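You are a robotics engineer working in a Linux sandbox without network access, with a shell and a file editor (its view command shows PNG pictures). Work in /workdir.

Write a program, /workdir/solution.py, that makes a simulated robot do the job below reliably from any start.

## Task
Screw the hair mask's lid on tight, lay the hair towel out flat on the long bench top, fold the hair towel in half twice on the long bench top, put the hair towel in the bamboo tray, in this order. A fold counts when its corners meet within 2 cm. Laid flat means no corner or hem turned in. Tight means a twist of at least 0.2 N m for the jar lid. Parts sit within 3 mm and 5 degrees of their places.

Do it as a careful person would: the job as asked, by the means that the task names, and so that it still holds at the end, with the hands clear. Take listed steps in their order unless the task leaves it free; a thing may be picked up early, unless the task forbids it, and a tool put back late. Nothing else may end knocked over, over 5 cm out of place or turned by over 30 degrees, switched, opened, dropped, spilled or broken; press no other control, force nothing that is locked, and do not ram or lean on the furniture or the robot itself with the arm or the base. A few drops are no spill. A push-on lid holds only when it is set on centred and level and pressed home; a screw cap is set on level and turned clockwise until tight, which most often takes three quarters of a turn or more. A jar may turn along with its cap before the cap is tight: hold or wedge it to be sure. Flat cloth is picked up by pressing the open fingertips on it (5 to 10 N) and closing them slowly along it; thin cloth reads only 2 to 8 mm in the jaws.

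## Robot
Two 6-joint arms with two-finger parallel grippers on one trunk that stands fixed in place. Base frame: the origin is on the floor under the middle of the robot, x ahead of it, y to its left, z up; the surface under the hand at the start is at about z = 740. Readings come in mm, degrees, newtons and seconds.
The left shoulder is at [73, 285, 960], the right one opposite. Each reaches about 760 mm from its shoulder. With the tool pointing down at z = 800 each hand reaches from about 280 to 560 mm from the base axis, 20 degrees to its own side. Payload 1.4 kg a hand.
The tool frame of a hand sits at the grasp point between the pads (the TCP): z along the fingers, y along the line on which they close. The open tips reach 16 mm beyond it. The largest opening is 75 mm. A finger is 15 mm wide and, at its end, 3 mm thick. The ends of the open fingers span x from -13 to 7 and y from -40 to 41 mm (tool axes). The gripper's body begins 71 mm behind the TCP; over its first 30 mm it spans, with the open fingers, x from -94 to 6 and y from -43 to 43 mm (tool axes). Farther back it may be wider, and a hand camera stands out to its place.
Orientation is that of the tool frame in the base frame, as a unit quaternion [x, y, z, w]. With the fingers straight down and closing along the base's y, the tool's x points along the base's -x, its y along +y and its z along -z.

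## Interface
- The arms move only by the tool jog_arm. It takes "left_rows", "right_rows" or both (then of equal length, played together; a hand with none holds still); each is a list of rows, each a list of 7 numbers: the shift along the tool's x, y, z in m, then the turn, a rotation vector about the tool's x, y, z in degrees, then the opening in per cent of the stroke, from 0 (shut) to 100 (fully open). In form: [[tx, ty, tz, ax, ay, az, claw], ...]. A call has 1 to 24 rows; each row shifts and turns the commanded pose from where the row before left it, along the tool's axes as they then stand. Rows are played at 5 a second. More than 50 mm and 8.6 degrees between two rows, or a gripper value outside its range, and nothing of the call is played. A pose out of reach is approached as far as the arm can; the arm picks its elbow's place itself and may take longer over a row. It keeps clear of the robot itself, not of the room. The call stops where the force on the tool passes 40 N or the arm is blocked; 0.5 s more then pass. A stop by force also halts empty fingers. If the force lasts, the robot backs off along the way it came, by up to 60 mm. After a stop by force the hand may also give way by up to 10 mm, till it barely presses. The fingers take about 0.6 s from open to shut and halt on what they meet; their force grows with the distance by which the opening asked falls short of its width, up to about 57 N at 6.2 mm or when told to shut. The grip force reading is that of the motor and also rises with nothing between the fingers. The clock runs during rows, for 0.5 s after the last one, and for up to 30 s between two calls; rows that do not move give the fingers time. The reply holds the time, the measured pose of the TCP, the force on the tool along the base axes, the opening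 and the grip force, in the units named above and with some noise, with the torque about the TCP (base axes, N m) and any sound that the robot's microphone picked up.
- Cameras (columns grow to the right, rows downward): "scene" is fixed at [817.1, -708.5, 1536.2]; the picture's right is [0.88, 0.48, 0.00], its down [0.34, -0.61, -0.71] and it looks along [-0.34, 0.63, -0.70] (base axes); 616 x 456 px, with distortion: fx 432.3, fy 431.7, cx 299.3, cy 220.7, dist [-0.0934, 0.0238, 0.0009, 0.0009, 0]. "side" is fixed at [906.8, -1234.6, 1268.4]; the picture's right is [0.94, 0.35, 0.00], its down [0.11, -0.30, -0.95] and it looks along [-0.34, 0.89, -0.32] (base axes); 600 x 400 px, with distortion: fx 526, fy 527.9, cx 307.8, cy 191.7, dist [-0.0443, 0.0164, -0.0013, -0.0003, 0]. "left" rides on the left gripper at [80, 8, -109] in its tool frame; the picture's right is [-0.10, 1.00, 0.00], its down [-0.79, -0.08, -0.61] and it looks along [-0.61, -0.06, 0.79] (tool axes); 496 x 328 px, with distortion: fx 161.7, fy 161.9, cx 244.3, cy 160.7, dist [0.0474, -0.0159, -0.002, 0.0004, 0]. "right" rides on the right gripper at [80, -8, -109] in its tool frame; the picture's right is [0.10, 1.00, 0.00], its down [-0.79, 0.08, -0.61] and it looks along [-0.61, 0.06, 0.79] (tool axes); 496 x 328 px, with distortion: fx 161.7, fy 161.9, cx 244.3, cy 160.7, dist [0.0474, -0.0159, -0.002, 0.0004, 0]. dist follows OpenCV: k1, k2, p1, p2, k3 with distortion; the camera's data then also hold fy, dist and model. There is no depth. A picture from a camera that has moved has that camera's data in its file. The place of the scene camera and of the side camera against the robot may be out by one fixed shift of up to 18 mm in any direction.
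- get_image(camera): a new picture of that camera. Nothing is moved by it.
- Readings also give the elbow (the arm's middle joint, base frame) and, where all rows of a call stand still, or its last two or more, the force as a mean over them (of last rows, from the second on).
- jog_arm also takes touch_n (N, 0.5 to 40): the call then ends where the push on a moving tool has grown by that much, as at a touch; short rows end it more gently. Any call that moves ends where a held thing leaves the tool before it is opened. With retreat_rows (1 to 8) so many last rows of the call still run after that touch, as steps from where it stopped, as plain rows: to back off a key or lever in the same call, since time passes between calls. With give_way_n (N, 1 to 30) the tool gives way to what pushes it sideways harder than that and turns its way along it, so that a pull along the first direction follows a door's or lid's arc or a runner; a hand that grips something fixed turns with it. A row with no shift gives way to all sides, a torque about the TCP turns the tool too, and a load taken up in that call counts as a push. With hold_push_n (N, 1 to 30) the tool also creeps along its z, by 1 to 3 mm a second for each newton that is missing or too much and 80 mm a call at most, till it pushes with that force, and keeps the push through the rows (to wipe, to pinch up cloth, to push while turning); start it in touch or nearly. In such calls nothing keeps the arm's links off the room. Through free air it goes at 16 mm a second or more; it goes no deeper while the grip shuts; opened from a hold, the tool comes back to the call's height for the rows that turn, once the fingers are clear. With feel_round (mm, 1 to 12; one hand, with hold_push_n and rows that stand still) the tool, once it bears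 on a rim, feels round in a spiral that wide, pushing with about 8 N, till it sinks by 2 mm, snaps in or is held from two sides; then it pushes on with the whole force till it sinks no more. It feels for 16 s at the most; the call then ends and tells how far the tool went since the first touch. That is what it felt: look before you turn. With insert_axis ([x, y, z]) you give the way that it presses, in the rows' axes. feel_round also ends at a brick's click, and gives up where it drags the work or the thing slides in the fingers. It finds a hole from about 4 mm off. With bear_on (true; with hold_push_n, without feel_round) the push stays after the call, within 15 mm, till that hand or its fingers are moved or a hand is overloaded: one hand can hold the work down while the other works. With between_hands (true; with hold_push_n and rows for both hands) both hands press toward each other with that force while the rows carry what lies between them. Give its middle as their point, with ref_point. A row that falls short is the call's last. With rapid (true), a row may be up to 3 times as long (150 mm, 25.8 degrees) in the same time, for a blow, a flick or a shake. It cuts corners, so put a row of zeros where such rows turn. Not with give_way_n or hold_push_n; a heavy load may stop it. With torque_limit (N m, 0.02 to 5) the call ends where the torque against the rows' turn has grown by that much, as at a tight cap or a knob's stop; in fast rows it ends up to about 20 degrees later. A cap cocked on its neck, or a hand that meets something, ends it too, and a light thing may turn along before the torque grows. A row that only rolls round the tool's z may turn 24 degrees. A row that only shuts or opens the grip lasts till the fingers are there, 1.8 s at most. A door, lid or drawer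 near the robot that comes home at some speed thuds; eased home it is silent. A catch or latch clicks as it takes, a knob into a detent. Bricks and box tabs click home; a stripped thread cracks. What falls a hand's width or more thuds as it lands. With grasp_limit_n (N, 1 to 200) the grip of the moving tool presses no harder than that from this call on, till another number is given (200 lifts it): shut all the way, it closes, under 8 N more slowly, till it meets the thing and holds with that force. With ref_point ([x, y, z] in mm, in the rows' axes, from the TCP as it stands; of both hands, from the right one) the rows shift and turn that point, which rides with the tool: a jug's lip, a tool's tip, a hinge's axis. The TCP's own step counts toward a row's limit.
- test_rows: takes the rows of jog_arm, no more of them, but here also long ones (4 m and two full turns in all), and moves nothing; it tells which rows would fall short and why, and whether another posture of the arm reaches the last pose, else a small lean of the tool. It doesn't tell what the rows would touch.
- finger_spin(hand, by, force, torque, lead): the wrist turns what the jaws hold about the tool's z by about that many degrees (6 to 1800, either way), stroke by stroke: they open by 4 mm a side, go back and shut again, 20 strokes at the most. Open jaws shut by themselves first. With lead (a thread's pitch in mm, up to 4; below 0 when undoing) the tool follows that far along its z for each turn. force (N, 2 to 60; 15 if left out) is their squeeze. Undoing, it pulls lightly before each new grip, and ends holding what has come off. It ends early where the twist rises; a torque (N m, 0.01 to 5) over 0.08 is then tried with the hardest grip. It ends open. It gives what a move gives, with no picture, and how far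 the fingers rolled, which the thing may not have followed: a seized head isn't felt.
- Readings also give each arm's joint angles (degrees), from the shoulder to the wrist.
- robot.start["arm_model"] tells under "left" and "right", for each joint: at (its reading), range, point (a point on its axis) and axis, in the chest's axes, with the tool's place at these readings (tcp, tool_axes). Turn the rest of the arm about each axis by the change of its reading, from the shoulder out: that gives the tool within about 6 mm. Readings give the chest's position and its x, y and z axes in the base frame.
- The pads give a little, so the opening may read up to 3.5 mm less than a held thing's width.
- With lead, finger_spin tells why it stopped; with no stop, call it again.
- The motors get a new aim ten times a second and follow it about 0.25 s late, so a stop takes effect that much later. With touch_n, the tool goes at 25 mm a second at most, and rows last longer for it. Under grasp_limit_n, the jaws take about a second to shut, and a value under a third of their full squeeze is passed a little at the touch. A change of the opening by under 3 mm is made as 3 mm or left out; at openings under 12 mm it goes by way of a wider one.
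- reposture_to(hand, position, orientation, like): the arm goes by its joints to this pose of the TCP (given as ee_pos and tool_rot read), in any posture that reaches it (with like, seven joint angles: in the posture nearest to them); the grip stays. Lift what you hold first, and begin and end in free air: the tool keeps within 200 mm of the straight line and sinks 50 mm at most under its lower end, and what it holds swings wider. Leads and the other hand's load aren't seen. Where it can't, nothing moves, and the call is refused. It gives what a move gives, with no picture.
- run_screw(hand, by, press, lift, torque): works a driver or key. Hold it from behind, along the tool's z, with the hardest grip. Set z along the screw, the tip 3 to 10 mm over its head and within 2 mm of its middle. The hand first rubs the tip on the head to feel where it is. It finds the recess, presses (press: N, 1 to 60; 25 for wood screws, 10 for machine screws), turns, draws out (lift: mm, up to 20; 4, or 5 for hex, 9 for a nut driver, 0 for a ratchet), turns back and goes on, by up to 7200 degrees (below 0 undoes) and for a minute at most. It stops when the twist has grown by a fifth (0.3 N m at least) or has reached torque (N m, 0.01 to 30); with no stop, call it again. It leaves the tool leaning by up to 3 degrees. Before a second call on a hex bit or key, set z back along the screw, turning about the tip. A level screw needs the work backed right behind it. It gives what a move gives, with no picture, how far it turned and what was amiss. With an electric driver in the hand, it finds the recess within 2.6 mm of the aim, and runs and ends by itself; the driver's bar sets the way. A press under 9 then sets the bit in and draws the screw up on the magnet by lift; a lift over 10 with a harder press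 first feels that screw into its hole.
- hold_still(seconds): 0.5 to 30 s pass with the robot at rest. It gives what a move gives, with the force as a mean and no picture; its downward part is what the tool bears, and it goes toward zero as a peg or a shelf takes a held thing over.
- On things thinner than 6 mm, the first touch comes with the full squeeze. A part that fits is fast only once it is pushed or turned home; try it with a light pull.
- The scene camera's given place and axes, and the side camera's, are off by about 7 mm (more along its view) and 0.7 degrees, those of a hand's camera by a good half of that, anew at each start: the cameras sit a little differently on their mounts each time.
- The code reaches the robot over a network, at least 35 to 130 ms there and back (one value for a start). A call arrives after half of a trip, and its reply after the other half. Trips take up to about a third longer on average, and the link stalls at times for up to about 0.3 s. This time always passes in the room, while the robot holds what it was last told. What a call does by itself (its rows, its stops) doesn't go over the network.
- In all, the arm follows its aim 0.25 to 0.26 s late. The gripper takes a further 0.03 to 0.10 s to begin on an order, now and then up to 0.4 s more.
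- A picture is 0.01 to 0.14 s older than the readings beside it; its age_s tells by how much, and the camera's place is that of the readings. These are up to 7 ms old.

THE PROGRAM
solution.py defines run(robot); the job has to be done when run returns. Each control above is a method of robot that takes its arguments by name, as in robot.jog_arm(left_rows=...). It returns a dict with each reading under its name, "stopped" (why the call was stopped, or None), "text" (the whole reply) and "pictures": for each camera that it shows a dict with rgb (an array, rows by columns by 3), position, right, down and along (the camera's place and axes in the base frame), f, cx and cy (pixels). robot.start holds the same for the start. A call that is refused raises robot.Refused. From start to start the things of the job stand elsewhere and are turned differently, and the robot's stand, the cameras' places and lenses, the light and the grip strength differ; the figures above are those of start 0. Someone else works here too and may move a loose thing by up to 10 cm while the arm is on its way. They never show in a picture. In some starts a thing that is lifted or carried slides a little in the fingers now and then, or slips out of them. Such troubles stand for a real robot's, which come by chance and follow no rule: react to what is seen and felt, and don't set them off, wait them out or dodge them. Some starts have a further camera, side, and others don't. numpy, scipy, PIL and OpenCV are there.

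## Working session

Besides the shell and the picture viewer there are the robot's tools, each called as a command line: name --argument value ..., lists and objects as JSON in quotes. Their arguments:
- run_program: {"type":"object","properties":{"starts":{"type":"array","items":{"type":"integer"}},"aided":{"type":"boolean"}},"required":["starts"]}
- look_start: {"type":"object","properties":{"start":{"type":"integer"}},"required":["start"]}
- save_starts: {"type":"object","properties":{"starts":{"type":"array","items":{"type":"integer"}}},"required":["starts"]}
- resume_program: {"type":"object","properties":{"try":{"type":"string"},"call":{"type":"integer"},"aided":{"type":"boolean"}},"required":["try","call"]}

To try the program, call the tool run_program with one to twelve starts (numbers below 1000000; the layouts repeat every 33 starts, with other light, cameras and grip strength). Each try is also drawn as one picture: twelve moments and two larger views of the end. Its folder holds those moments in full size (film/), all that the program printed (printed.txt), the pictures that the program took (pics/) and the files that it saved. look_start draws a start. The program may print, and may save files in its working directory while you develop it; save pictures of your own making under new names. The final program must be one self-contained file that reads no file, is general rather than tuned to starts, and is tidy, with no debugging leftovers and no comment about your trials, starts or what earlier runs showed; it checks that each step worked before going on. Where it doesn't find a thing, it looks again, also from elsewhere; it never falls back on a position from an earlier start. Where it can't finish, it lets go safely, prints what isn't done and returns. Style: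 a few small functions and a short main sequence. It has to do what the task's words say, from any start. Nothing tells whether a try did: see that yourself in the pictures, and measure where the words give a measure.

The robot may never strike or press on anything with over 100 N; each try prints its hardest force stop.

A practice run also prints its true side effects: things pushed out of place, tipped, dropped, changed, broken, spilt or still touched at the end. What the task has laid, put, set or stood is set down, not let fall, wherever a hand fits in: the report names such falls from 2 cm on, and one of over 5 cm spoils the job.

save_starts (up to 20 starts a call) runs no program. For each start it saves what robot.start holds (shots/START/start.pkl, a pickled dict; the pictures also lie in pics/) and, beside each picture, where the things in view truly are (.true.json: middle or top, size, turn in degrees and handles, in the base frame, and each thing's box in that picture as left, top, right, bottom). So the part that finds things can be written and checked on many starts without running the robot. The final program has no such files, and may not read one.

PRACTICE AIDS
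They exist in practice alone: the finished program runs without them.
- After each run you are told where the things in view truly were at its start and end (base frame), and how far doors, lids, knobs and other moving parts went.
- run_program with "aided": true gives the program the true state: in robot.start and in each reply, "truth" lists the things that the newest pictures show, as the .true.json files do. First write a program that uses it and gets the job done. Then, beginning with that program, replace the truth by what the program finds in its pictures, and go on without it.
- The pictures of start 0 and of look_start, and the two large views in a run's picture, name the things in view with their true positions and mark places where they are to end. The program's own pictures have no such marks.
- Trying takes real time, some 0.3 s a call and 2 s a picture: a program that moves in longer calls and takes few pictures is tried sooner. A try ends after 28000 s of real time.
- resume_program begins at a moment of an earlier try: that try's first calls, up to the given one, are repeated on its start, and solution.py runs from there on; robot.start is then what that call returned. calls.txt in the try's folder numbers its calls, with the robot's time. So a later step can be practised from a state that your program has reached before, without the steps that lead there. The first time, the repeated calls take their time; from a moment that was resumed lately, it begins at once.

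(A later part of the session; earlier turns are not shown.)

```bash
cd /workdir; cat dev/src/e_towel.py; cat dev/tw.py; cat dev/dv.py
```

```text
# ----------------------------------------------------------------- the towel

WIDTH, LENGTH = 262.0, 436.0
HELD = WIDTH / 2 - 9
JAWS = 44.0
REACH = 650.0
PINCH_PUSH = 7.0


def find_site(room):
    """Where the towel can lie flat with its corners in reach: x of the shape points away."""
    centres, best = grid([450, 0], 420, 7)[35:85].reshape(-1, 3), (np.inf, None)
    things = (room.tray.outline(12)[0], 22), (room.board.outline(12)[0], 12), (room.places[CLOSED][None], 90)
    for yaw in range(-30, 61, 5):
        towel = Shape([0, 0], yaw, (WIDTH, LENGTH))
        margins = [towel.outside(points - centres[:, None]).min(1) - gap for points, gap in things]
        margins.append(-25 - room.bench.outside(centres[:, None] + towel.outline(4)[0]).max(1))
        cost = abs(yaw) / 3 + sum(12 * np.maximum(-margin, 0) + np.maximum(20 - margin, 0) for margin in margins)
        for arm in room.body.arms:
            near, far, wrist = ((centres + towel.point([x, 180 * arm.sign]) - arm.base)[:, :2]
                                for x in (-HELD, HELD, HELD - 170))
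            cost += np.maximum(norm(far) - 520, 0) / 2 + 10 * np.maximum(norm(wrist) - 485, 0)
            cost += 4 * np.maximum(220 - near[:, 0], 0) + 4 * np.maximum(295 - norm(near), 0) + norm(wrist) / 50
        if cost.min() < best[0]:
            best = cost.min(), Shape(centres[cost.argmin()], yaw, (WIDTH, LENGTH))
    return best[1]


def cloth(picture, points):
    """A vote that is 1 on the towel and -1 off it."""
    return np.clip((TOWEL_TINT / 2 - 0.01 - picture.tints(points)) / 0.06, -1, 1)


class Patch:
    """The towel as pictures show it from above, within a square."""

    def __init__(self, room, pictures, centre, half, height=5.0):
        self.grid = grid(centre, half, 2, height)
        self.votes = blend(pictures, self.grid, cloth, 0.002)
        blue = ((self.votes > 0) & (room.bench.outside(self.grid) < 0)).astype(np.uint8)
        blue = cv2.morphologyEx(blue, cv2.MORPH_OPEN, np.ones((2, 2), np.uint8))
        blue[:-1, :-1] = blue[1:, 1:]
        _, labels, stats, _ = cv2.connectedComponentsWithStats(blue)
        large = np.flatnonzero(stats[1:, cv2.CC_STAT_AREA] > 100) + 1
        self.mask = np.isin(labels, large)
        self.points = self.grid[self.mask]

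    def tip(self, direction):
        """The point that sticks out farthest in this direction."""
        if not len(self.points):
            raise Trouble('the towel is not where it was laid')
        return self.points[(self.points @ direction).argmax()]

    def around(self, point, radius):
        return self.points[norm(self.points - point) < radius]

    def footing(self, arm, yaw, direction):
        """The farthest place in this direction where the arm's open jaws, across the yaw, both stand on cloth."""
        jaws = Shape([0, 0], yaw, (18, JAWS + 10)).outside(grid([0, 0], 36, 2)) < 0
        places = self.grid[cv2.filter2D(self.mask * 1.0, -1, jaws / jaws.sum()) > 0.97]
        places = places[norm((places - arm.base)[:, :2]) < REACH]
        if not len(places):
            raise Trouble('the towel is not where it was laid')
        return places[(places @ direction).argmax()]


def view(arm, point, height=130.0):
    """The pose from which the hand's camera has this point in the middle of its free view."""
    for pitch in range(0, 66, 3):
        back, _, up = turn(1, -pitch) @ [-83, 0, 125]
        ahead = back + (height + up) * np.tan(np.radians(pitch + 12))
        tip = at(point - ahead * unit(flat(point - arm.base)), height)
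        if arm.reaches(tip, arm.posed(tip, pitch)):
            break
    return arm.pose(tip, pitch)


def find_end(room, arm, guess, direction):
    """A place for a pinch just inside the towel's farthest tip in this direction, or None."""
    for _ in range(5):
        arm.grip = 56
        room.body.move({arm: view(arm, guess)})
        patch = Patch(room, [room.look(arm.name)], guess, 200)
        if not len(patch.points):
            return None
        tip = patch.tip(direction)
        last, guess = guess, patch.around(tip, 50).mean(0)
        log('end',arm.name,tip[:2],guess[:2],NEAR(tip))
        if norm(flat(guess - last)) < 20:
            return guess
    return None


def least_tilt(arm, point, yaw, drift=0):
    """How far the hand must tilt to come down on the point, and drift from it, with its jaws across the yaw."""
    places = at(point, 0), at(point, 45), at(point + drift, 0)
    return next((tilt for tilt in range(46) if all(arm.reaches(p, leaning(yaw, tilt)) for p in places)), np.inf)


def level_jaws(arm, point, yaw, drift=0):
    """The tool's axes for a pinch, with the jaws as nearly across the yaw as the arm allows."""
    for turned in sorted(range(-90, 91, 10), key=abs):
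        tilt = least_tilt(arm, point, yaw + turned, drift)
        if tilt < np.inf:
            return leaning(yaw + turned, tilt)
    raise Trouble('the %s hand cannot reach the towel' % arm.name)


def over(arm, place, height, share=0):
    """The pose for a pinch at a place: (point, yaw, drift). The drift is the hand's way while it closes."""
    point, _, drift = place
    tool = level_jaws(arm, *place)
    return at(point + share * drift, height + 8 * np.sin(np.radians(tilt_of(tool)))), tool


def touch(body, places, opening):
    """Press the open fingertips on the cloth."""
    for arm in places:
        arm.grip = opening
    body.move({arm: [over(arm, place, 40), over(arm, place, 14)] for arm, place in places.items()}, speed=130)
    body.settle(places, 2.5)
    body.move({arm: over(arm, place, 2) for arm, place in places.items()}, speed=25)
    body.press(places, PINCH_PUSH)


def gather(body, places):
    """Close the pressing fingertips along the cloth. True if all hands hold it."""
    body.move({arm: over(arm, place, 3, 1) for arm, place in places.items()}, push=PINCH_PUSH, opening=0, rows=8)
    body.press(places, PINCH_PUSH)
    log('pinch',[(a.name,a.gap,round(tilt_of(a.tool))) for a in places])
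    return all(map(has_cloth, places))


def pinch(body, places, opening):
    touch(body, places, opening)
    return gather(body, places)


def has_cloth(arm):
    return arm.grip == 0 and 1.5 < arm.gap < 30


def carry(body, routes, speed=120):
    """Move hands that hold the towel, and make sure that they still do."""
    if not body.move(routes, speed, smooth=True):
        raise Trouble('a hand met something')
    if not all(map(has_cloth, routes)):
        raise Trouble('the towel slipped out of the fingers')


def release(body, drifts, opening):
    """Open the fingers while they press lightly, which spreads the pinched cloth, and rise."""
    body.press(drifts, 3)
    body.move({arm: arm.shifted(drift) for arm, drift in drifts.items()}, push=3, opening=opening, rows=6)
    body.move({arm: arm.shifted(55 * UP) for arm in drifts}, speed=140)


def grab_end(room, arm, guess, direction, inset=0):
    """Pinch the towel at its farthest tip in this direction, or this much farther in."""
    for attempt in range(3):
        guess = find_end(room, arm, guess, direction)
        if guess is None:
            break
        point = guess - (inset + 8 * attempt) * direction
        if pinch(room.body, {arm: (point, bearing(point - arm.base), np.zeros(3))}, 52 + 8 * attempt):
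            return
        release(room.body, {arm: np.zeros(3)}, 52)
    raise Trouble('the towel could not be pinched')


def lay_tail(room, arm):
    """Let the towel hang from one hand, then draw it down so that its lowest corner trails.

    Returns the tip of that corner, as the other hand sees it.
    """
    body, site, other = room.body, room.site, room.body.other(arm)
    x = site.centre[0] - 20
    y = arm.sign * max(arm.sign * site.centre[1] - 160, 300 - np.sqrt(650 ** 2 - (x - 60) ** 2))
    start = arm.goal()[0]
    rise = [arm.pose(at(start, 200), 25), arm.pose(at((start + at([x, y], 0)) / 2, 470), 70)]
    carry(body, {arm: rise + [arm.pose(at([x, y], 530), 75)]}, 240)
    TW('hang')
    body.move({arm: [arm.pose(at([x, y + arm.sign * along], height), pitch)
                     for along, height, pitch in ((40, 480, 65), (280, 250, 40), (520, 65, 15))]}, smooth=True)
    TW('tail')
    middle = at([x, y + 80 * arm.sign], 0)
    body.move({other: view(other, middle, 220)})
    return Patch(room, [room.look(other.name)], middle, 300).tip(heading(90 * other.sign))


def facing(arm, point, yaw, tilt=0):
    """The hand with its jaws across this yaw; near the bench both fingertips are at one height."""
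    if point[2] < BENCH_Z + 60:
        return arm.pose(point, tilt, yaw=yaw)
    return arm.pose(point, tilt, np.clip(wrap(yaw - bearing(point - arm.base)), -100, 100))


def both(body, site, half, *stops):
    """Routes for hands that hold a line 2 * half long across the site: stops are (x, height, tilt)."""
    return {arm: [facing(arm, at(site.point([x, half * arm.sign]), height), site.yaw, tilt)
                  for x, height, tilt in stops] for arm in body.arms}


def stretch(body, site, stop):
    """Lift the cloth and draw the hands apart till it is taut. Returns half their distance."""
    half = norm(flat(body.left.tip - body.right.tip)) / 2 - 10
    carry(body, {arm: [arm.shifted(40 * UP)] + route for arm, route in both(body, site, half, stop).items()}, 200)
    while half < 260:
        half += 12
        body.move(both(body, site, half, stop), speed=60)
        taut = norm(body.left.tip - body.right.tip) / 2
        if half - taut > 10:
            break
    return taut


def clear_line(room, half, x):
    """The site, moved along its length till hands that let go at x, half out from its middle, miss the tray."""
    site = room.site
    side = np.sign((room.tray.centre - site.centre) @ site.axes[:, 1])
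    shift = next((s for s in range(0, 60, 5) if room.tray.outside(site.point([x, side * (half + JAWS - s)])) > 22), 60)
    if shift: log('   clear shift',shift)
    return Shape(site.point([0, -side * shift]), site.yaw)


def hold_diagonal(room, folded):
    """Get two opposite corners into the hands: the lowest point of a hanging towel is a corner.

    A folded towel is first taken well inside its edges, where only its top layer is caught.
    """
    body = room.body
    way = unit(flat(body.left.base - room.heap.centre))
    tip = room.heap.centre + 120 * way
    for hanging in range(5):
        holder = room.nearest(tip)
        taker = body.other(holder)
        body.move({taker: parked(taker)})
        grab_end(room, holder, tip - 30 * way, way, 25 * (folded and not hanging))
        tip, way = lay_tail(room, holder), heading(90 * taker.sign)
        log('tip',tip[:2],NEAR(tip),'apart %.0f'%norm(flat(tip - holder.tip)))
        if hanging and norm(flat(tip - holder.tip)) > 400:
            return grab_end(room, taker, tip - 30 * way, way)
        body.set_grip({holder: 56}, 3)
        body.move({holder: holder.shifted(80 * UP)})
    raise Trouble('the towel does not hang open')


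def lay_flaps(room):
    """Stretch the diagonal and lay it down, with the two other corners trailing outward."""
    body = room.body
    half = stretch(body, room.site, (100, 290, 35))
    TW('diagonal')
    line = clear_line(room, half, -108)
    body.move(both(body, line, half, (140, 215, 30), (-10, 80, 15), (-108, 14, 5)), smooth=True, speed=160)
    release(body, {arm: np.zeros(3) for arm in body.arms}, 52)
    TW('flaps')


def hem_signs(picture, points):
    """Where a hem shows that runs along the second index: as an outline, or as a thin shadow."""
    def beside(plane, steps):
        return np.roll(plane, steps, 0), np.roll(plane, -steps, 0)

    rgb = picture.colours(picture.pixels(points))
    on, light = (cv2.blur(np.nan_to_num(plane).astype(np.float32), (15, 1))
                 for plane in (cloth(picture, points), np.log(rgb.sum(-1) + 10)))
    inner, outer = beside(on, 4)
    shadow = (np.minimum(*beside(light, 3)) - light) / 0.03 - 0.4
    return np.clip(np.where(outer > 0.5, shadow, -outer), 0, 1) * (inner > 0.5)


def find_hem(pictures, site, side):
    """The long hem that lies on top and faces this side (1 is far), and how much of it shows."""
    lattice, best = grid([0, 0], 330, 2)[70:-70, :, :2] * [side, 1], (-1, None)
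    for turned in range(-44, 45, 4):
        points = Shape(site.centre, site.yaw + turned, height=6).point(lattice)
        signs = np.max([hem_signs(picture, points) for picture in pictures], 0)
        near = cv2.blur(cv2.dilate(signs, np.ones((9, 1))), (1, 5))
        score = cv2.blur(near, (int(LENGTH / 2), 1), borderType=cv2.BORDER_CONSTANT)
        if score.max() > best[0]:
            best = score.max(), Shape(points.reshape(-1, 3)[score.argmax()], site.yaw + turned)
    return best


def lay_edge(room, side):
    """Brush the hanging towel's free edge onto the bench and draw the held edge to this side."""
    body = room.body
    half = min(stretch(body, room.site, (-150 * side, 300, 5)), LENGTH / 2)
    TW('edge')
    line = clear_line(room, half, side * HELD)
    stops = (-150, 262, 5), (-140, 225, 5), (-45, 125, 5), (65, 40, 5), (HELD, 9, 5)
    body.move(both(body, line, half, *[(side * x, *rest) for x, *rest in stops]), smooth=True, speed=160)
    release(body, {arm: line.axes[:, 1] * arm.sign * JAWS / 2 for arm in body.arms}, JAWS)
    TW('released')


def boxed(points, yaw):
    """The smallest rectangle round the points, with its yaw as near to this one as can be."""
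    centre, size, turned = cv2.minAreaRect(points[:, :2].astype(np.float32))
    quarters = round((yaw - turned) / 90)
    return Shape(centre, turned + 90 * quarters, size[::-1] if quarters % 2 else size)


def outline(room, pictures, expected):
    """The rectangle that the towel fills, and the depth of the deepest dent in it."""
    patch = Patch(room, pictures, expected.centre, expected.size[1] / 2 + 160)
    if not len(patch.points):
        raise Trouble('the towel is not where it was laid')
    box = boxed(patch.points, expected.yaw)
    missing = cv2.distanceTransform(1 - patch.mask.astype(np.uint8), cv2.DIST_L2, 5) * 2
    return box, missing[box.outside(patch.grid) < 0].max()


def bluntness(room, picture, box, key):
    """How much of the tip is missing at the corner key = (far or near, left or right)."""
    patch = Patch(room, [picture], box.point(key * box.size / 2), 160, 4)
    if not len(patch.points):
        return np.inf
    near = patch.around(patch.tip(box.axes @ key), 100)
    square = boxed(near, box.yaw)
    return norm((near - square.point(key * (square.size + 2) / 2))[:, :2]).min()


class Sheet:
    """The towel as it lies, seen from above each of its corners."""

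    def __init__(self, room, expected, first=1):
        body, pictures = room.body, {}
        for side in first, -first:
            body.move({arm: view(arm, expected.point([side, arm.sign] * expected.size / 2 * [0.65, 0.8]), 170)
                       for arm in body.arms})
            pictures.update({(side, arm.sign): room.look(arm.name) for arm in body.arms})
        self.pictures = list(pictures.values())
        self.box, dent = outline(room, self.pictures, expected)
        blunt = max(bluntness(room, picture, self.box, key) for key, picture in pictures.items())
        self.flat = dent < 28 and blunt < 10 and all(self.box.size > [WIDTH - 8, LENGTH - 18])
        log('sheet',self.flat,self.box.centre[:2],'%.1f'%self.box.yaw,self.box.size,'dent %.0f blunt %.0f'%(dent,blunt)); TW('   ')


def hem_ends(room, hem, side):
    """For each hand, the place for a pinch at its end of the hem, as seen from right above."""
    body, frame = room.body, hem.axes * [side, 1]
    places = {arm: hem.centre + frame @ [-9, (LENGTH / 2 - 27) * arm.sign] for arm in body.arms}
    for _ in range(3):
        body.move({arm: view(arm, places[arm], 120) for arm in body.arms})
        last, places = places, {
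            arm: Patch(room, [room.look(arm.name)], places[arm], 130).footing(arm, hem.yaw, frame @ [0.7, arm.sign])
            for arm in body.arms}
        for arm in body.arms: log('hem end',arm.name,places[arm][:2],NEAR(places[arm]))
        if max(norm(flat(places[arm] - last[arm])) for arm in body.arms) < 25:
            break
    return places


def inward(arm, hem):
    """The way a hand goes while it closes, so that its inner finger stands still."""
    return -JAWS / 2 * arm.sign * hem.axes[:, 1]


def take_hem(room, hem, side):
    """Grip both ends of a long hem. True if both hands hold."""
    places = hem_ends(room, hem, side)
    return pinch(room.body, {arm: (place, hem.yaw, inward(arm, hem)) for arm, place in places.items()}, JAWS)


def lay_flat(room, folded):
    """Open the towel, then lift it by its top hem and lay it out, from either side in turn, till it is flat."""
    hold_diagonal(room, folded)
    lay_flaps(room)
    side = 1
    for _ in range(9):
        sheet = Sheet(room, room.site, -side)
        if sheet.flat:
            return sheet.box
        score, hem = find_hem(sheet.pictures, room.site, side)
        log('hem %.2f'%score,hem.yaw-room.site.yaw)
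        if score < 0.6:
            break
        if take_hem(room, hem, side):
            lay_edge(room, side)
            side = -side
        else:
            release(room.body, {arm: -inward(arm, hem) for arm in room.body.arms}, JAWS)
    raise Trouble('the towel does not come to lie flat')
from jp import *
import copy
def P(*x): return np.array(x,float)
def boot(robot,fresh=False):
    """Room, from a cached survey where there is one"""
    S=Spy(robot); G['S']=S
    f='/workdir/dev/cache/%d.pkl'%startno()
    if not S.start.get('pictures') or 'left' not in S.start['pictures'] or 'right' not in S.start['pictures'] or 'left_ee_pos' not in S.start:
        r=S.hold_still(seconds=0.5); S.start=dict(r,pictures={c:S.get_image(camera=c)['pictures'][c] for c in ('scene','left','right')})
    room=Room(S)
    if os.path.exists(f) and not fresh:
        D=pickle.load(open(f,'rb'))
        for a in room.body.arms: a.offset=D['off'][a.name]
        room.body.update(room.body.reply)
        for a in room.body.arms: a.rest()
        for n,c in room.cameras.items(): c.error,c.wood,c.light=D['cam'][n]
        for k in('bench','tray','board','heap'): setattr(room,k,Shape(*D[k]))
    else:
        room.survey(); save(room)
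    return S,room,room.body
def save(room):
    D=dict(off={a.name:a.offset for a in room.body.arms},cam={n:(c.error,c.wood,c.light) for n,c in room.cameras.items()})
    for k in('bench','tray','board','heap'): s=getattr(room,k); D[k]=(s.centre,s.yaw,s.size,s.height)
    pickle.dump(D,open('/workdir/dev/cache/%d.pkl'%startno(),'wb'))
def pic(S,*cams): return [S.get_image(camera=c)['pictures'][c] for c in cams]
def ends(S):
    """corners as far-left, far-right, near-left, near-right of a roughly flat towel"""
    C=S.C(); pairs=sorted([(0,3),(1,2)],key=lambda p:-C[list(p),0].sum())
    return [k for p in pairs for k in sorted(p,key=lambda k:-C[k,1])]
def tpinch(b,T,opening=37,push=7,rows=8,h=50):
    """T: arm->(point,tool)"""
    for a in T: a.grip=opening
    b.move({a:(at(p,h),R) for a,(p,R) in T.items()})
    b.move({a:(p+UP*(8*np.sin(np.radians(tilt_of(R)))+5),R) for a,(p,R) in T.items()},speed=100)
    b.settle(list(T))
    b.set_grip({a:opening for a in T},2,push); b.set_grip({a:0 for a in T},rows,push)
def guard(job):
    def run(robot):
        try: job(*boot(robot))
        except Exception:
            import traceback; log('ERROR',*[l.strip()[-90:] for l in traceback.format_exc().split('\n') if 'File' in l or ': ' in l][-4:])
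    return run
def runno(): return int(os.getcwd().split('/')[-1].split('_')[0])
def cbox(S,yaw):
    C=S.C(); return boxed(C,yaw)
def pairs(S,box,tag):
    """long-fold corner offsets in the box's frame: top minus bottom"""
    C=S.C(); out=[]
    for i,j in ((0,1),(2,3)):
        lo,hi=sorted((i,j),key=lambda k:C[k,2]); out.append('%s z%.0f'%(((C[hi]-C[lo])@box.axes).round(),C[hi,2]-740))
    t=S.truth['hair towel']; log(tag,'[%d]'%S.n,*out,'open',t['lies_open'],'top',t['top_z']-740)
def side_places(room,box,v):
    """pinch places on the short hems, v from the middle, by each hand's own picture"""
    b=room.body; out={}
    b.move({a:view(a,box.point([0,200*a.sign]),200) for a in b.arms})
    for a in b.arms:
        pt=Patch(room,[room.look(a.name)],box.point([0,200*a.sign]),200,4)
        L=(pt.points-box.centre)@box.axes; end=L[:,1]*a.sign; m=end>np.percentile(end,99)-60
        lo,hi=L[m,0].min(),L[m,0].max(); mid=(lo+hi)/2; u=end[abs(L[:,0]-mid-v)<10].max()
        C=(G['S'].C()-box.centre)@box.axes; C=C[C[:,1]*a.sign>0]
        log('side',a.name,'%.0f %.0f u %.0f'%(lo,hi,u),'true',np.sort(C[:,0]).round(),C[:,1].round())
        out[a]=box.point([mid+v,(u-27)*a.sign])
    return out
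def tsheet(S,yaw=15):
    """true frame of a flat towel"""
    C=S.C(); u=(C[0]+C[1]-C[2]-C[3]); u=u*np.sign(u[1]); return Shape(C.mean(0),bearing(u)-90,(WIDTH,LENGTH))
def way(b,box,half,yaw,*stops):
    return {a:[a.pose(at(box.point([x,half*a.sign]),h),0,yaw=yaw) for x,h in stops] for a in b.arms}
def loc(S,box,tag):
    L=np.c_[(S.C()-box.centre)@box.axes,S.C()[:,2]-740]; log(tag,'[%d]'%S.n,' '.join('(%d,%d,%d)'%tuple(c.round()) for c in L),'top',S.truth['hair towel']['top_z']-740,'tips',*[np.r_[(a.tip-box.centre)@box.axes,a.tip[2]-740,a.gap].round() for a in G['b'].arms])
def rolled(a,p,yaw,pitch=0): return a.pose(p,pitch,np.clip(wrap(yaw-bearing(p-a.base)),-100,100))
def way(b,box,half,yaw,*stops):
    return {a:[rolled(a,at(box.point([x,half*a.sign]),h),yaw) for x,h in stops] for a in b.arms}
def end_corners(room,a,box):
    """the two corners at this hand's end, by its own picture, in the box's frame"""
    p=room.look(a.name); pt=Patch(room,[p],box.point([0,200*a.sign]),200,4)
    L=(pt.points-box.centre)@box.axes*[1,a.sign]; end=np.percentile(L[:,1],99.5); m=L[:,1]>end-40
    lo,hi=np.percentile(L[m,0],[0.3,99.7]); mid=(lo+hi)/2
    side=[L[(abs(L[:,0]-mid-k*50)<15),1].max() for k in(-1,1)]
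    C=(G['S'].C()-box.centre)@box.axes; C=C[C[:,1]*a.sign>0]
    log('  end',a.name,'%.0f %.0f mid %.1f u'%(lo,hi,mid),np.round(side),'true',np.sort(C[:,0]).round(),C[:,1].round())
    return mid,np.mean(side)
def rolled(a,p,yaw,pitch=0):
    """jaws across the yaw as nearly as the roll allows"""
    for tilt in sorted(range(-20,90),key=lambda t:abs(t-pitch)):
        roll=0
        for _ in range(4): roll=np.clip(roll+wrap(yaw-yaw_of(a.posed(p,tilt,0,roll))),-111,111)
        tool=a.posed(p,tilt,0,roll)
        if a.reaches(p,tool): return p,tool
    raise Trouble('no reach %s'%p)
def way(b,box,half,*stops):
    return {a:[rolled(a,at(box.point([x,half*a.sign]),h),box.yaw-90*a.sign) for x,h in stops] for a in b.arms}
def swung(b,box,half,tools,*stops):
    out={}
    for a in b.arms:
        out[a]=[]
        for x,h,lean in stops:
            p=at(box.point([x,half*a.sign]),h)
            for extra in range(0,60,2):
                tool=rotation(-(lean+extra)*box.axes[:,1])@tools[a]
                if a.reaches(p,tool): break
            else: raise Trouble('no reach %s %s'%(a.name,(x,h,lean)))
            out[a].append((p,tool))
    return out
def swing1(a,box,tool,axis,*stops):
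    """stops: x,y,h,lean about the box's axis"""
    out=[]
    for x,y,h,lean in stops:
        p=at(box.point([x,y]),h)
        for extra in range(0,60,2):
            t=rotation(lean*box.axes[:,axis]); t=rotation(-extra*(t@tool)[:,1])@t@tool
            if a.reaches(p,t): break
        else: raise Trouble('no reach %s %s'%(a.name,(x,y,h,lean)))
        if extra: log('  extra',extra,x,y,h)
        out.append((p,t))
    return {a:out}
def strip_box(S):
    C=S.C(); u=(C[0]+C[1]-C[2]-C[3]); u=u*np.sign(u[1]); yaw=bearing(u)-90
    return Shape(C.mean(0)-62*heading(yaw),yaw,(124,LENGTH))
def seen(room,a,box,tag=''):
    pt=Patch(room,[room.look(a.name)],box.centre,260,6); L=(pt.points-box.centre)@box.axes
    m=abs(L[:,0])<30; c=abs(L[:,1])<60
    log('  seen',tag,'u',L[m,1].min().round(),L[m,1].max().round(),'v',L[c,0].min().round(),L[c,0].max().round()); return (L[c,0].min()+L[c,0].max())/2,(L[m,1].min()+L[m,1].max())/2
def leaned(arm, point, tool, toward, least=0):
    for lean in range(least, 75, 2):
        turned = rotation(lean * np.cross(toward, UP)) @ tool
        if arm.reaches(point, turned): return point, turned
    raise Trouble('no reach %s'%point)
def low_look(S,room,box,tag):
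    """left hand looks at the open end from low down"""
    b=room.body; a=b.left; a.grip=75
    b.move({b.right:parked(b.right),a:a.pose(at(box.point([30,150]),90),20,yaw=box.yaw-90)})
    b.move({a:a.pose(at(box.point([30,140]),25),42,yaw=box.yaw-90)}); pic(S,'left'); LOC(box,tag)
    b.move({a:a.pose(at(box.point([30,150]),90),20,yaw=box.yaw-90)})
"""development harness: loads src pieces, logs to a file, keeps truth"""
import glob,os,sys,time,pickle
for _f in sorted(glob.glob('/workdir/dev/src/*.py')):
    exec(compile(open(_f).read(),_f,'exec'))
np.set_printoptions(precision=1,suppress=True,linewidth=220)
def startno(): return int(os.getcwd().split('start')[-1].split('_')[0])
_log=[None]
def log(*a):
    if _log[0] is None: _log[0]=open('log.txt','a')
    print(*a,file=_log[0],flush=True)
class Spy:
    def __init__(s,robot):
        s.r=robot; s.start=robot.start; s.Refused=robot.Refused; s.truth={}; s.n=0; s.last=0; s.t=0; s.note(robot.start); s.t0=time.time()
    def note(s,r):
        if 'time_s' not in r and 'pictures' not in r: return r
        for t in r.get('truth') or []:
            s.truth[t['name']]=t
            if t['name'] in('bamboo tray','jar board'):
                was=s.__dict__.setdefault('was',{}).setdefault(t['name'],t['centre'])
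                if norm(np.array(was)-t['centre'])>2.5: log('   MOVED',s.n,t['name'],np.array(t['centre'])-was); s.was[t['name']]=t['centre']
        s.t=r.get('time_s',s.t)
        if r.get('stopped'): log('   STOP',s.n,r['stopped'][:80])
        for line in (r.get('text') or '').split('\n'):
            m=re.search(r'(\w+) hand out of reach[^(]*\((.*?);',line)
            if m and (m.group(1),m.group(2)[6:])!=getattr(s,'last',0): log('   SHORT',s.n,*m.groups())
            if m: s.last=(m.group(1),m.group(2)[6:])
        for k in r:
            if 'sound' in k or 'short' in k or 'heard' in k: log('   NOTE',s.n,k,r[k])
        return r
    def __getattr__(s,k):
        def f(**a):
            s.n+=1; return s.note(getattr(s.r,k)(**a))
        return f
    def T(s,n): return np.array(s.truth[n]['centre'])
    def C(s): return np.array(s.truth['hair towel']['own_corners'])
    def tw(s,tag=''):
        t=s.truth['hair towel']; log('%s [%d t%.0f r%.0f]'%(tag,s.n,s.t,time.time()-s.t0),'towel',' '.join('(%d,%d,%d)'%(c[0],c[1],c[2]-740) for c in t['own_corners']),t['lies_open'],'top',t['top_z']-740)
```

```bash
cd /workdir; cat dev/src/c_room.py; cat dev/t_reach.py; cat solution.py; cat dev/job_all.py; cat dev/lg.sh; grep -v sway runs/102_start13/log.txt | cut -c1-260 | tail -50
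```

```text
# ------------------------------------------------------------------ the room

# Places (x, y to the arm's own side, height) with pitch and roll from which a hand views the bench.
VIEWS = [(300, 310, 215, 0, 0), (430, 330, 200, 3, 0), (400, 430, 170, 0, 75),
         (430, 170, 170, 0, -75), (600, 160, 130, 45, 0), (400, 160, 220, 6, 20),
         (560, 330, 300, 60, -40)]


class Room:
    """The robot and what it has found out about its bench."""

    def __init__(self, robot):
        self.robot, self.body = robot, Body(robot)
        self.cameras = {name: Camera(name, data, getattr(self.body, name, None))
                        for name, data in robot.start['pictures'].items()}
        self.places = {}
        self.bench = self.tray = self.board = self.heap = self.site = None
        self.slack = 0

    def look(self, name):
        """A picture of this camera, taken anew if its arm had not come to rest."""
        camera = self.cameras[name]
        picture = Picture(camera, self.robot.get_image(camera=name)['pictures'][name])
        if camera.arm: log('   sway',name,(picture.tip - camera.arm.tip)@camera.arm.tool,rotation_vector(camera.arm.tool.T@picture.tool))
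        if camera.arm and norm(picture.tip - camera.arm.tip) > 4:
            self.body.wait(0.6)
            picture = Picture(camera, self.robot.get_image(camera=name)['pictures'][name])
        return picture

    def tour(self, views):
        """Pictures of both hands from these views, and of the room's cameras."""
        pictures = []
        for x, y, height, pitch, roll in views:
            self.body.move({arm: arm.pose(at([x, y * arm.sign], height), pitch, roll * arm.sign)
                            for arm in self.body.arms}, speed=240)
            pictures += [self.look(arm.name) for arm in self.body.arms]
        return pictures + [self.look(name) for name, camera in self.cameras.items() if not camera.arm]

    def survey(self):
        """Calibrate the arms and find the things on the bench."""
        pictures = [Picture(self.cameras[name], data) for name, data in self.robot.start['pictures'].items()]
        pictures += self.tour(VIEWS)
        self.bench = calibrate([p for p in pictures if p.camera.arm], find_bench(pictures))
        self.body.update(self.body.reply)
        for arm in self.body.arms:
            arm.aim = arm.aim + arm.offset
        for camera in self.cameras.values():
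            camera.adapt(pictures, self.bench)
        self.take_stock(pictures, [JAR, LID])

    def take_stock(self, pictures, *states):
        """Find the things in these pictures, and in more of them if one is missing.

        The states are the sets of round things that may stand on the bench.
        """
        for views in VIEWS[::-2], VIEWS, None:
            self.tray = find_tray(pictures, self.bench)
            if self.tray:
                self.board, self.heap = find_board(pictures, self.bench, self.tray), find_heap(pictures, self.bench)
                for things in states:
                    self.places = {thing: thing.search(pictures, self.bench.centre, 780, self.is_open)
                                   for thing in things}
                    if all(found is not None for found in (self.board, self.heap, *self.places.values())):
                        return
            log('stock incomplete')
            if views:
                pictures = self.tour(views)
        raise Trouble('not all things can be found on the bench')

    def find_towel(self):
        """Look over the bench for the towel, and for the tray."""
        for views in VIEWS[1::2], VIEWS:
            pictures = self.tour(views)
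            self.tray, self.heap = find_tray(pictures, self.bench) or self.tray, find_heap(pictures, self.bench)
            log('tray err',TRAYERR(self.tray))
            if self.heap:
                return
        raise Trouble('the towel is not on the bench')

    def follow_tray(self, picture):
        """Take the tray's place from this picture, where it shows well enough."""
        tray = measure_tray([picture], self.tray) or find_tray([picture], self.bench)
        log('tray err',TRAYERR(tray),'was',TRAYERR(self.tray))
        self.tray = tray or self.tray

    def nearest(self, point):
        return min(self.body.arms, key=lambda arm: norm(point - arm.base))

    def is_open(self, points):
        return (self.bench.outside(points) < 0) & (self.tray.outside(points) > 0)

    def support(self, point, radius):
        """The height at which a round thing rests there: on the board, partly on it, or off it."""
        return BOARD_HEIGHT * np.clip(0.6 - self.board.outside(point) / radius * 0.6, 0, 1)

    def clearance(self, points, but=None):
        """The distance from these points to the nearest thing that stands on the bench."""
        things = [Shape(place, radius=thing.width / 2) for thing, place in self.places.items() if thing is not but]
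        return np.min([shape.outside(points) for shape in things + [self.tray, self.heap]], 0)

    def crowding(self, shape):
        """How far the things on the bench reach into the room that a towel of this shape needs."""
        things = (self.tray.outline(20)[0], 45), (self.board.outline(12)[0], 15), (self.places[CLOSED][None], 90)
        return sum(max(gap - shape.outside(points).min(), 0) for points, gap in things)

    def free_spot(self, arm, wish, thing, room=75, least_x=230):
        """The clear, flat spot nearest to the wish where this hand can stand upright."""
        points = grid(arm.base, 420, 10).reshape(-1, 3)
        free = np.min([self.clearance(points, thing), self.board.outside(points) + 10,
                       20 - self.bench.outside(points)], 0)
        reach = abs(norm(points[:, :2] - arm.base[:2]) - 355)
        cost = norm(points - at(wish, 0)) + 20 * np.maximum(room - free, 0) + 1e4 * ((reach > 50) | (points[:, 0] < least_x))
        return points[cost.argmin()]


def parked(arm):
    return arm.pose(at([370, 450 * arm.sign], 220), 30)


def find_heap(pictures, bench):
    points = grid(bench.centre, 780, 5, 10)
    blue = blend(pictures, points, like(TOWEL_TINT)) * (bench.outside(points) < 0) > 0
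    _, labels, stats, _ = cv2.connectedComponentsWithStats(blue.astype(np.uint8))
    if stats[1:, cv2.CC_STAT_AREA].max(initial=0) < 150:
        return None
    inside = points[labels == 1 + stats[1:, cv2.CC_STAT_AREA].argmax()]
    centre, size, yaw = cv2.minAreaRect(inside[:, :2].astype(np.float32))
    return Shape(centre, yaw, size)
"""reach of the folds and the carry on every layout, on the kinematic stand-in with ideal sight"""
from t_site import *; from fake import Fake; import dv,pickle,traceback
for n in 'log LOC PAIRS PIC TW TRAYERR'.split(): setattr(dv,n,lambda *a:None)
dv.G={}
sites=pickle.load(open('/workdir/dev/cache/sites.pkl','rb'))
st=pickle.load(open('/workdir/shots/13/start.pkl','rb'))
dv.towel_end=lambda room,arm,box,side:(-box.size[0]/2-2,box.size[0]/2,side*box.size[1]/2)
dv.pinch_middle=lambda room,arm,box:(touch(room.body,{arm:(box.point([4,arm.sign*205]),jaws_lengthwise(arm,box)[1],np.zeros(3))},40),room.body.set_grip({arm:0}))
dv.outline=lambda room,p,e:(e,0)
dv.hem_ends=lambda room,hem,side:{a:hem.centre+hem.axes*[side,1]@[-9,191*a.sign] for a in room.body.arms}
want=list(map(int,sys.argv[2:])); dx=float(sys.argv[1])
for k,r in rooms():
    if want and k not in want: continue
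    F=Fake(st); F.hold=4; r.body=b=Body(F); r.look=lambda n:None; r.follow_tray=lambda p:None; r.slack=9; r.robot=F
    c,y=sites[k]; box=Shape(c+dx*heading(y),y,(WIDTH,LENGTH)); out=[]; rec=[]
    play=b.play
    def spy(paths,**o):
        for a,p in paths.items(): rec.extend((a,q) for q,g in p)
        return play(paths,**o)
    b.play=spy
    dv.log=lambda *a: out.append('draw %d'%a[1]) if a[0]=='draw nearer' else out.append('%s t%d D%d'%(a[1][0],a[3],a[5])) if a[0].startswith('  plan') else out.append('bench %s %s'%(a[1].round(),a[2][:6:2])) if a[0].startswith('  bench') else None
    try:
        b.move({a:view(a,box.point([0,170*a.sign]),170) for a in b.arms}); rec.clear()
        s=fold_lengthwise(r,box); out.append('yaw %d'%(s.yaw-box.yaw)); out.append('strip %s tray %.0f board %.0f'%(((s.centre-box.centre)@box.axes).round(),s.outside(r.tray.outline(20)[0]).min(),s.outside(r.board.outline(20)[0]).min()))
        p=fold_across(r,s,1); p=square_up(r,p,1); n=len(rec)
        tw=dv.tray_way
        def t2(*a):
            P,pl=tw(*a); 'turned' in out[-1] or out.append('turned %.0f shift %.0f r0 %.0f x0 %.0f lean %.0f roll %.0f'%(wrap(pl.yaw+90-r.tray.yaw,180),(pl.centre-r.tray.centre)@pl.axes[:,1],norm(flat(P[0][0]-b.left.base)),P[0][0][0],np.degrees(np.arcsin(P[-2][1][:,2]@pl.axes[:,1])),inverse(b.left.base,*P[0])[5])); return P,pl
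        dv.tray_way=t2
        try: put_in_tray(r,p,1)
        finally: dv.tray_way=tw
        out.append('leeway %.1f t %.0f'%(min(a.leeway(q) for a,q in rec),F.t))
    except Trouble as e: out.append('TROUBLE %s in %s'%(e,[f.name for f in traceback.extract_tb(e.__traceback__)][1:3]))
    print(k,*out,flush=True)
import sys; sys.path.insert(0,'/workdir/dev')
from pk import *
@guard
def run(S,room,b):
    strip=fold_lengthwise(room,flat_of(S,room,b),1); log('FOLD1',S.n)
    box=fold_across(room,strip,1); state(S,box,'fold2')
import sys; sys.path.insert(0,'/workdir/dev')
import dv,jp,traceback
def run(robot):
    S=dv.Spy(robot); jp.G['S']=S
    init=dv.Room.__init__
    def made(room,r): init(room,r); jp.G['b']=room.body
    dv.Room.__init__=made
    try: dv.run(S)
    except Exception: dv.log('ERROR',*[l.strip()[-90:] for l in traceback.format_exc().split('\n') if 'File' in l or ': ' in l][-4:])
    dv.log('END',S.n,'t %.0f'%S.t)
#!/bin/bash
# lg.sh RUN [grep pattern]
for d in /workdir/runs/$(printf %03d $1)_*; do echo "== ${d##*_}"; grep -E "${2:-.}" $d/log.txt | cut -c1-${3:-200}; done
  first [-142.  122.  209.] [-129.  134. -218.]
    before [8] (-131,219,3) (131,214,3) (126,-216,8) (-126,-217,3) top 11.0 tips [-103.  200.   49.   41.] [-105. -200.   57.   41.]
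   STOP 13 stopped in row 7 (left hand): the held thing left the tool; the commanded pose i
pinch [('left', 3.5, 0), ('right', 5.1, 0)]
    pinched [15] (-105,215,1) (119,215,3) (116,-221,3) (-121,-207,3) top 17.0 tips [-113.  189.    1.    4.] [-103. -200.    3.    5.]
  dest [-17. 108. 208.] [ -57.  103. -222.]
    up [19] (-35,216,102) (118,209,3) (101,-223,3) (-59,-204,89) top 115.0 tips [-41. 195. 105.   3.] [ -44. -194.  101.    5.]
  dest [-23. 108. 211.] [ -27.  104. -222.]
    up [22] (28,219,68) (118,209,3) (101,-223,3) (0,-202,56) top 81.0 tips [ 22. 200.  70.   3.] [  16. -191.   69.    5.]
  dest [-23. 108. 212.] [ -25.  103. -221.]
    up [25] (50,221,36) (118,209,3) (101,-223,3) (23,-202,24) top 49.0 tips [ 45. 201.  38.   3.] [  38. -191.   37.    5.]
    over [30] (61,222,19) (118,209,3) (99,-223,3) (31,-199,14) top 32.0 tips [ 57. 202.  22.   3.] [  49. -190.   20.    5.]
  strip end left -60 76 hem 201 width 136
  strip end right -60 75 hem -228 width 135
    the first fold [35] (81,202,12) (78,204,3) (60,-230,3) (68,-213,9) top 26.0 tips [ -2. 189. 145.  50.] [ -14. -185.  143.   50.]
    PAIRS 01 4 23 18 | 03 415 12 434 | all 434 open 0.52
FOLD1 35
  end right -66 68 hem -216
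    touch [42] (71,216,12) (67,218,3) (49,-217,3) (59,-199,9) top 26.0 tips [  17. -203.   10.   60.]
    down [43] (71,216,12) (67,218,3) (49,-217,3) (59,-199,9) top 26.0 tips [  15. -204.    8.   60.]
    straddled [48] (73,203,12) (69,205,3) (39,-207,9) (48,-205,35) top 35.0 tips [  17. -190.   10.    6.]
  plan right tilt 30 drag 0 inside 52
  dest -61 78 hem 214
    up [50] (73,203,12) (69,205,3) (39,22,133) (49,30,150) top 150.0 tips [ 14.  32. 127.   4.]
  dest -61 80 hem 214
    up [52] (73,203,12) (69,205,3) (56,93,93) (65,101,108) top 108.0 tips [ 29. 102.  87.   4.]
    over [57] (71,211,13) (67,212,3) (59,160,29) (69,175,40) top 49.0 tips [ 32. 169.  21.   4.]
CHECK after the second fold [154.3 238.1] dent 14 at [0.2 3.9] -0.2
    after the second fold [61] (56,112,11) (54,112,3) (46,82,28) (61,88,15) top 42.0 tips [-50. -16. 192.  50.]
    PAIRS 01 2 23 16 | 03 24 12 31 | all 32 open 0.28
## fold2 along [ 13.  14. -10. -17.] lat [-0.  2.  7. -8.] z [ 3. 11. 15. 28.] | pairs 31 all 32
```

```bash
cd /workdir; cat dev/jp.py; grep -v sway runs/101_start13/log.txt | cut -c1-260 | tail -40; ls runs/102_start13 runs/102_start13/pics; cat dev/last.py
```

```text
from dv import *
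import dv
N={JAR:'hair mask jar',LID:'jar lid',CLOSED:'hair mask jar'}
G={}
def ERR(t,s): return None if s is None or s is False else (s-G['S'].T(N[t]))[:2]
def REL(tag,a,t):
    S=G['S']; T=S.truth[N[t]]; log(tag,t.name,'gap',a.gap,'obj-tip',S.T(N[t])-a.tip,'tilt',T['tilt'],'tip',a.tip-[0,0,740],'miss',a.tip-a.goal()[0])
dv.ERR=ERR; dv.REL=REL
def LJ(tag,a,more=''):
    S=G['S']; j,l=S.truth['hair mask jar'],S.truth['jar lid']
    log(tag,'[%d]'%S.n,'lid-jar',S.T('jar lid')-S.T('hair mask jar'),'tilts',l['tilt'],j['tilt'],'yaws',l['yaw'],j['yaw'],'jar-tip',(j['centre']-a.tip)[:2],'tip',a.tip-[0,0,740],'roll %.1f'%a.q[5],'Tz %.2f'%a.torque[2],'gap',a.gap,more)
dv.LJ=LJ
def NEAR(p):
    C=G['S'].C(); i=norm((C-p)[:,:2]).argmin(); return 'corner %d off %s z %.0f'%(i,(C[i]-p)[:2],C[i,2]-740)
def TW(tag): G['S'].tw(tag)
dv.NEAR=NEAR; dv.TW=TW
dv.G=G
def LOC(box,tag):
    S=G['S']; L=np.c_[(S.C()-box.centre)@box.axes,S.C()[:,2]-740]
    log('   ',tag,'[%d]'%S.n,' '.join('(%d,%d,%d)'%tuple(c.round()) for c in L),'top',S.truth['hair towel']['top_z']-740,'tips',*[np.r_[(a.tip-box.centre)@box.axes,a.tip[2]-740,a.gap].round() for a in G['b'].arms if a.tip[2]<940 or a.grip==0])
def PAIRS(box):
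    C=G['S'].C()[:,:2]; D=norm(C[:,None]-C[None]); log('    PAIRS 01 %.0f 23 %.0f | 03 %.0f 12 %.0f | all %.0f'%(D[0,1],D[2,3],D[0,3],D[1,2],D.max()),'open',G['S'].truth['hair towel']['lies_open'])
def PIC(a): G['S'].get_image(camera=a.name)
def TRAYERR(t):
    T=G['S'].truth.get('bamboo tray')
    return None if t is None or T is None else np.r_[(t.centre-T['centre'])[:2],wrap(t.yaw-T['yaw'],90)]
dv.LOC,dv.PAIRS,dv.PIC,dv.TRAYERR=LOC,PAIRS,PIC,TRAYERR
def state(S,box,tag):
    """corner offsets (lateral, along, z) against their mean, in layer order"""
    C=S.C(); C=C[np.argsort(C[:,2])]; L=(C-C.mean(0))@box.axes; C=S.C(); D=norm(C[:,None,:2]-C[None,:,:2])
    log('##',tag,'along',L[:,1].round(),'lat',L[:,0].round(),'z',np.sort(C[:,2]-740).round(),'| pairs %.0f all %.0f'%(max(D[0,1],D[2,3],D[0,3],D[1,2]),D.max()))
dv.state=state
    before [6] (-131,219,3) (131,214,3) (126,-216,8) (-126,-217,3) top 11.0 tips [-104.  202.   49.   40.] [-105. -199.   57.   40.]
  first left -142 122 hem 209 -90.0
  first right -129 133 hem -218 -90.0
pinch [('left', 5.0, 0), ('right', 8.5, 1)]
    pinched [16] (-108,211,2) (113,214,3) (109,-221,3) (-123,-211,3) top 18.0 tips [-114.  191.    1.    5.] [-105. -199.    4.    8.]
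    up [19] (-82,209,105) (72,213,3) (73,-216,3) (-92,-209,99) top 122.0 tips [-86. 191. 106.   5.] [ -77. -197.  112.    8.]
  dest [-65.  66. 211.] [ -97.   70. -220.]
    on [22] (-23,218,74) (72,214,3) (73,-216,3) (-37,-200,66) top 91.0 tips [-27. 202.  73.   5.] [ -24. -188.   82.    8.]
  dest [-69.  65. 213.] [ -57.   76. -220.]
    on [25] (12,223,13) (75,213,3) (68,-219,3) (9,-197,14) top 34.0 tips [ 10. 205.  12.   5.] [  29. -185.   25.    8.]
    over [29] (21,221,20) (82,211,3) (64,-219,3) (7,-198,15) top 35.0 tips [ 19. 203.  20.   5.] [  26. -189.   23.    8.]
tilts [3, 12]
    open [32] (2,227,17) (83,211,3) (64,-219,3) (-3,-195,10) top 32.0 tips [ 18. 207.  17.  50.] [  27. -190.   20.   50.]
    risen [35] (79,222,11) (83,212,3) (64,-219,3) (74,-203,9) top 24.0 tips [ 38. 206.  74.  50.] [  47. -189.   80.   50.]
  strip end left -63 70 hem 222 width 133
  strip end right -60 74 hem -215 width 134
    the first fold [38] (74,226,11) (78,216,3) (59,-216,3) (69,-200,9) top 24.0 tips [ -3. 193. 148.  50.] [ -22. -182.  152.   50.]
    PAIRS 01 11 23 19 | 03 425 12 432 | all 442 open 0.52
FOLD1 38
runs/102_start13:
calls.txt
film
film.png
log.txt
pics
printed.txt
solution.py

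runs/102_start13/pics:
103_right.json
103_right.png
105_scene.json
105_scene.png
106_left.json
106_left.png
107_right.json
107_right.png
108_left.json
108_left.png
110_left.json
110_left.png
111_right.json
111_right.png
123_left.json
123_left.png
124_right.json
124_right.png
126_left.json
126_left.png
127_right.json
127_right.png
130_left.json
130_left.png
131_right.json
131_right.png
141_left.json
141_left.png
142_right.json
142_right.png
145_right.json
145_right.png
159_right.json
159_right.png
161_right.json
161_right.png
171_right.json
171_right.png
import cv2,glob,numpy as np,sys
# last.py RUN n cols: the last n pictures -> /tmp/s.png
fs=sorted(glob.glob('/workdir/runs/%s*/pics/*.png'%sys.argv[1]),key=lambda f:int(f.split('/')[-1].split('_')[0])); n=int(sys.argv[2]); c=int(sys.argv[3]); ims=[]
for f in fs[-n:]:
    im=cv2.resize(cv2.imread(f),(496,328)); cv2.putText(im,f.split('/')[-1],(4,14),0,0.5,(0,255,255),1); ims.append(im)
while len(ims)%c: ims.append(0*ims[0])
cv2.imwrite('/tmp/s.png',np.vstack([np.hstack(ims[i:i+c]) for i in range(0,len(ims),c)]))
```

```bash
cd /workdir; python dev/last.py 102 9 3
```

```text
(no output)
```

View /tmp/s.png

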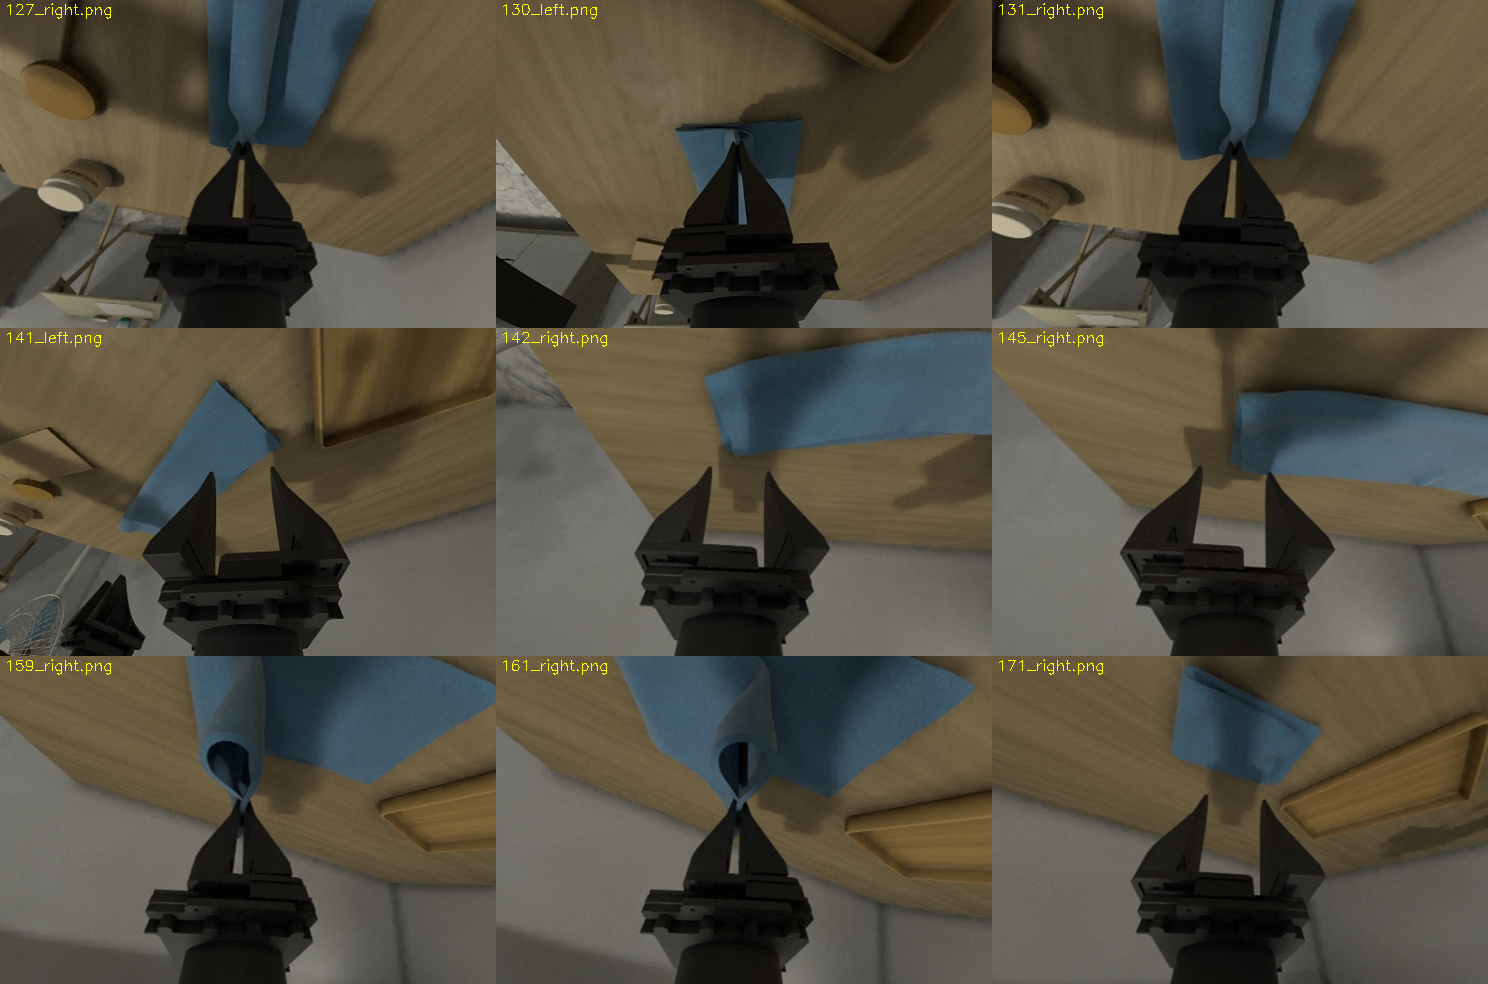

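```bash
cd /workdir; nproc; for d in runs/0[4-9]* runs/10*; do [ -f $d/calls.txt ] && echo "$d $(stat -c %y $d/solution.py | cut -c12-19) $(stat -c %y $d/calls.txt | cut -c12-19) $(wc -l < $d/calls.txt)"; done | awk 'NR%1==0' | column -c 200
```

```text
2
bash: column: command not found
```

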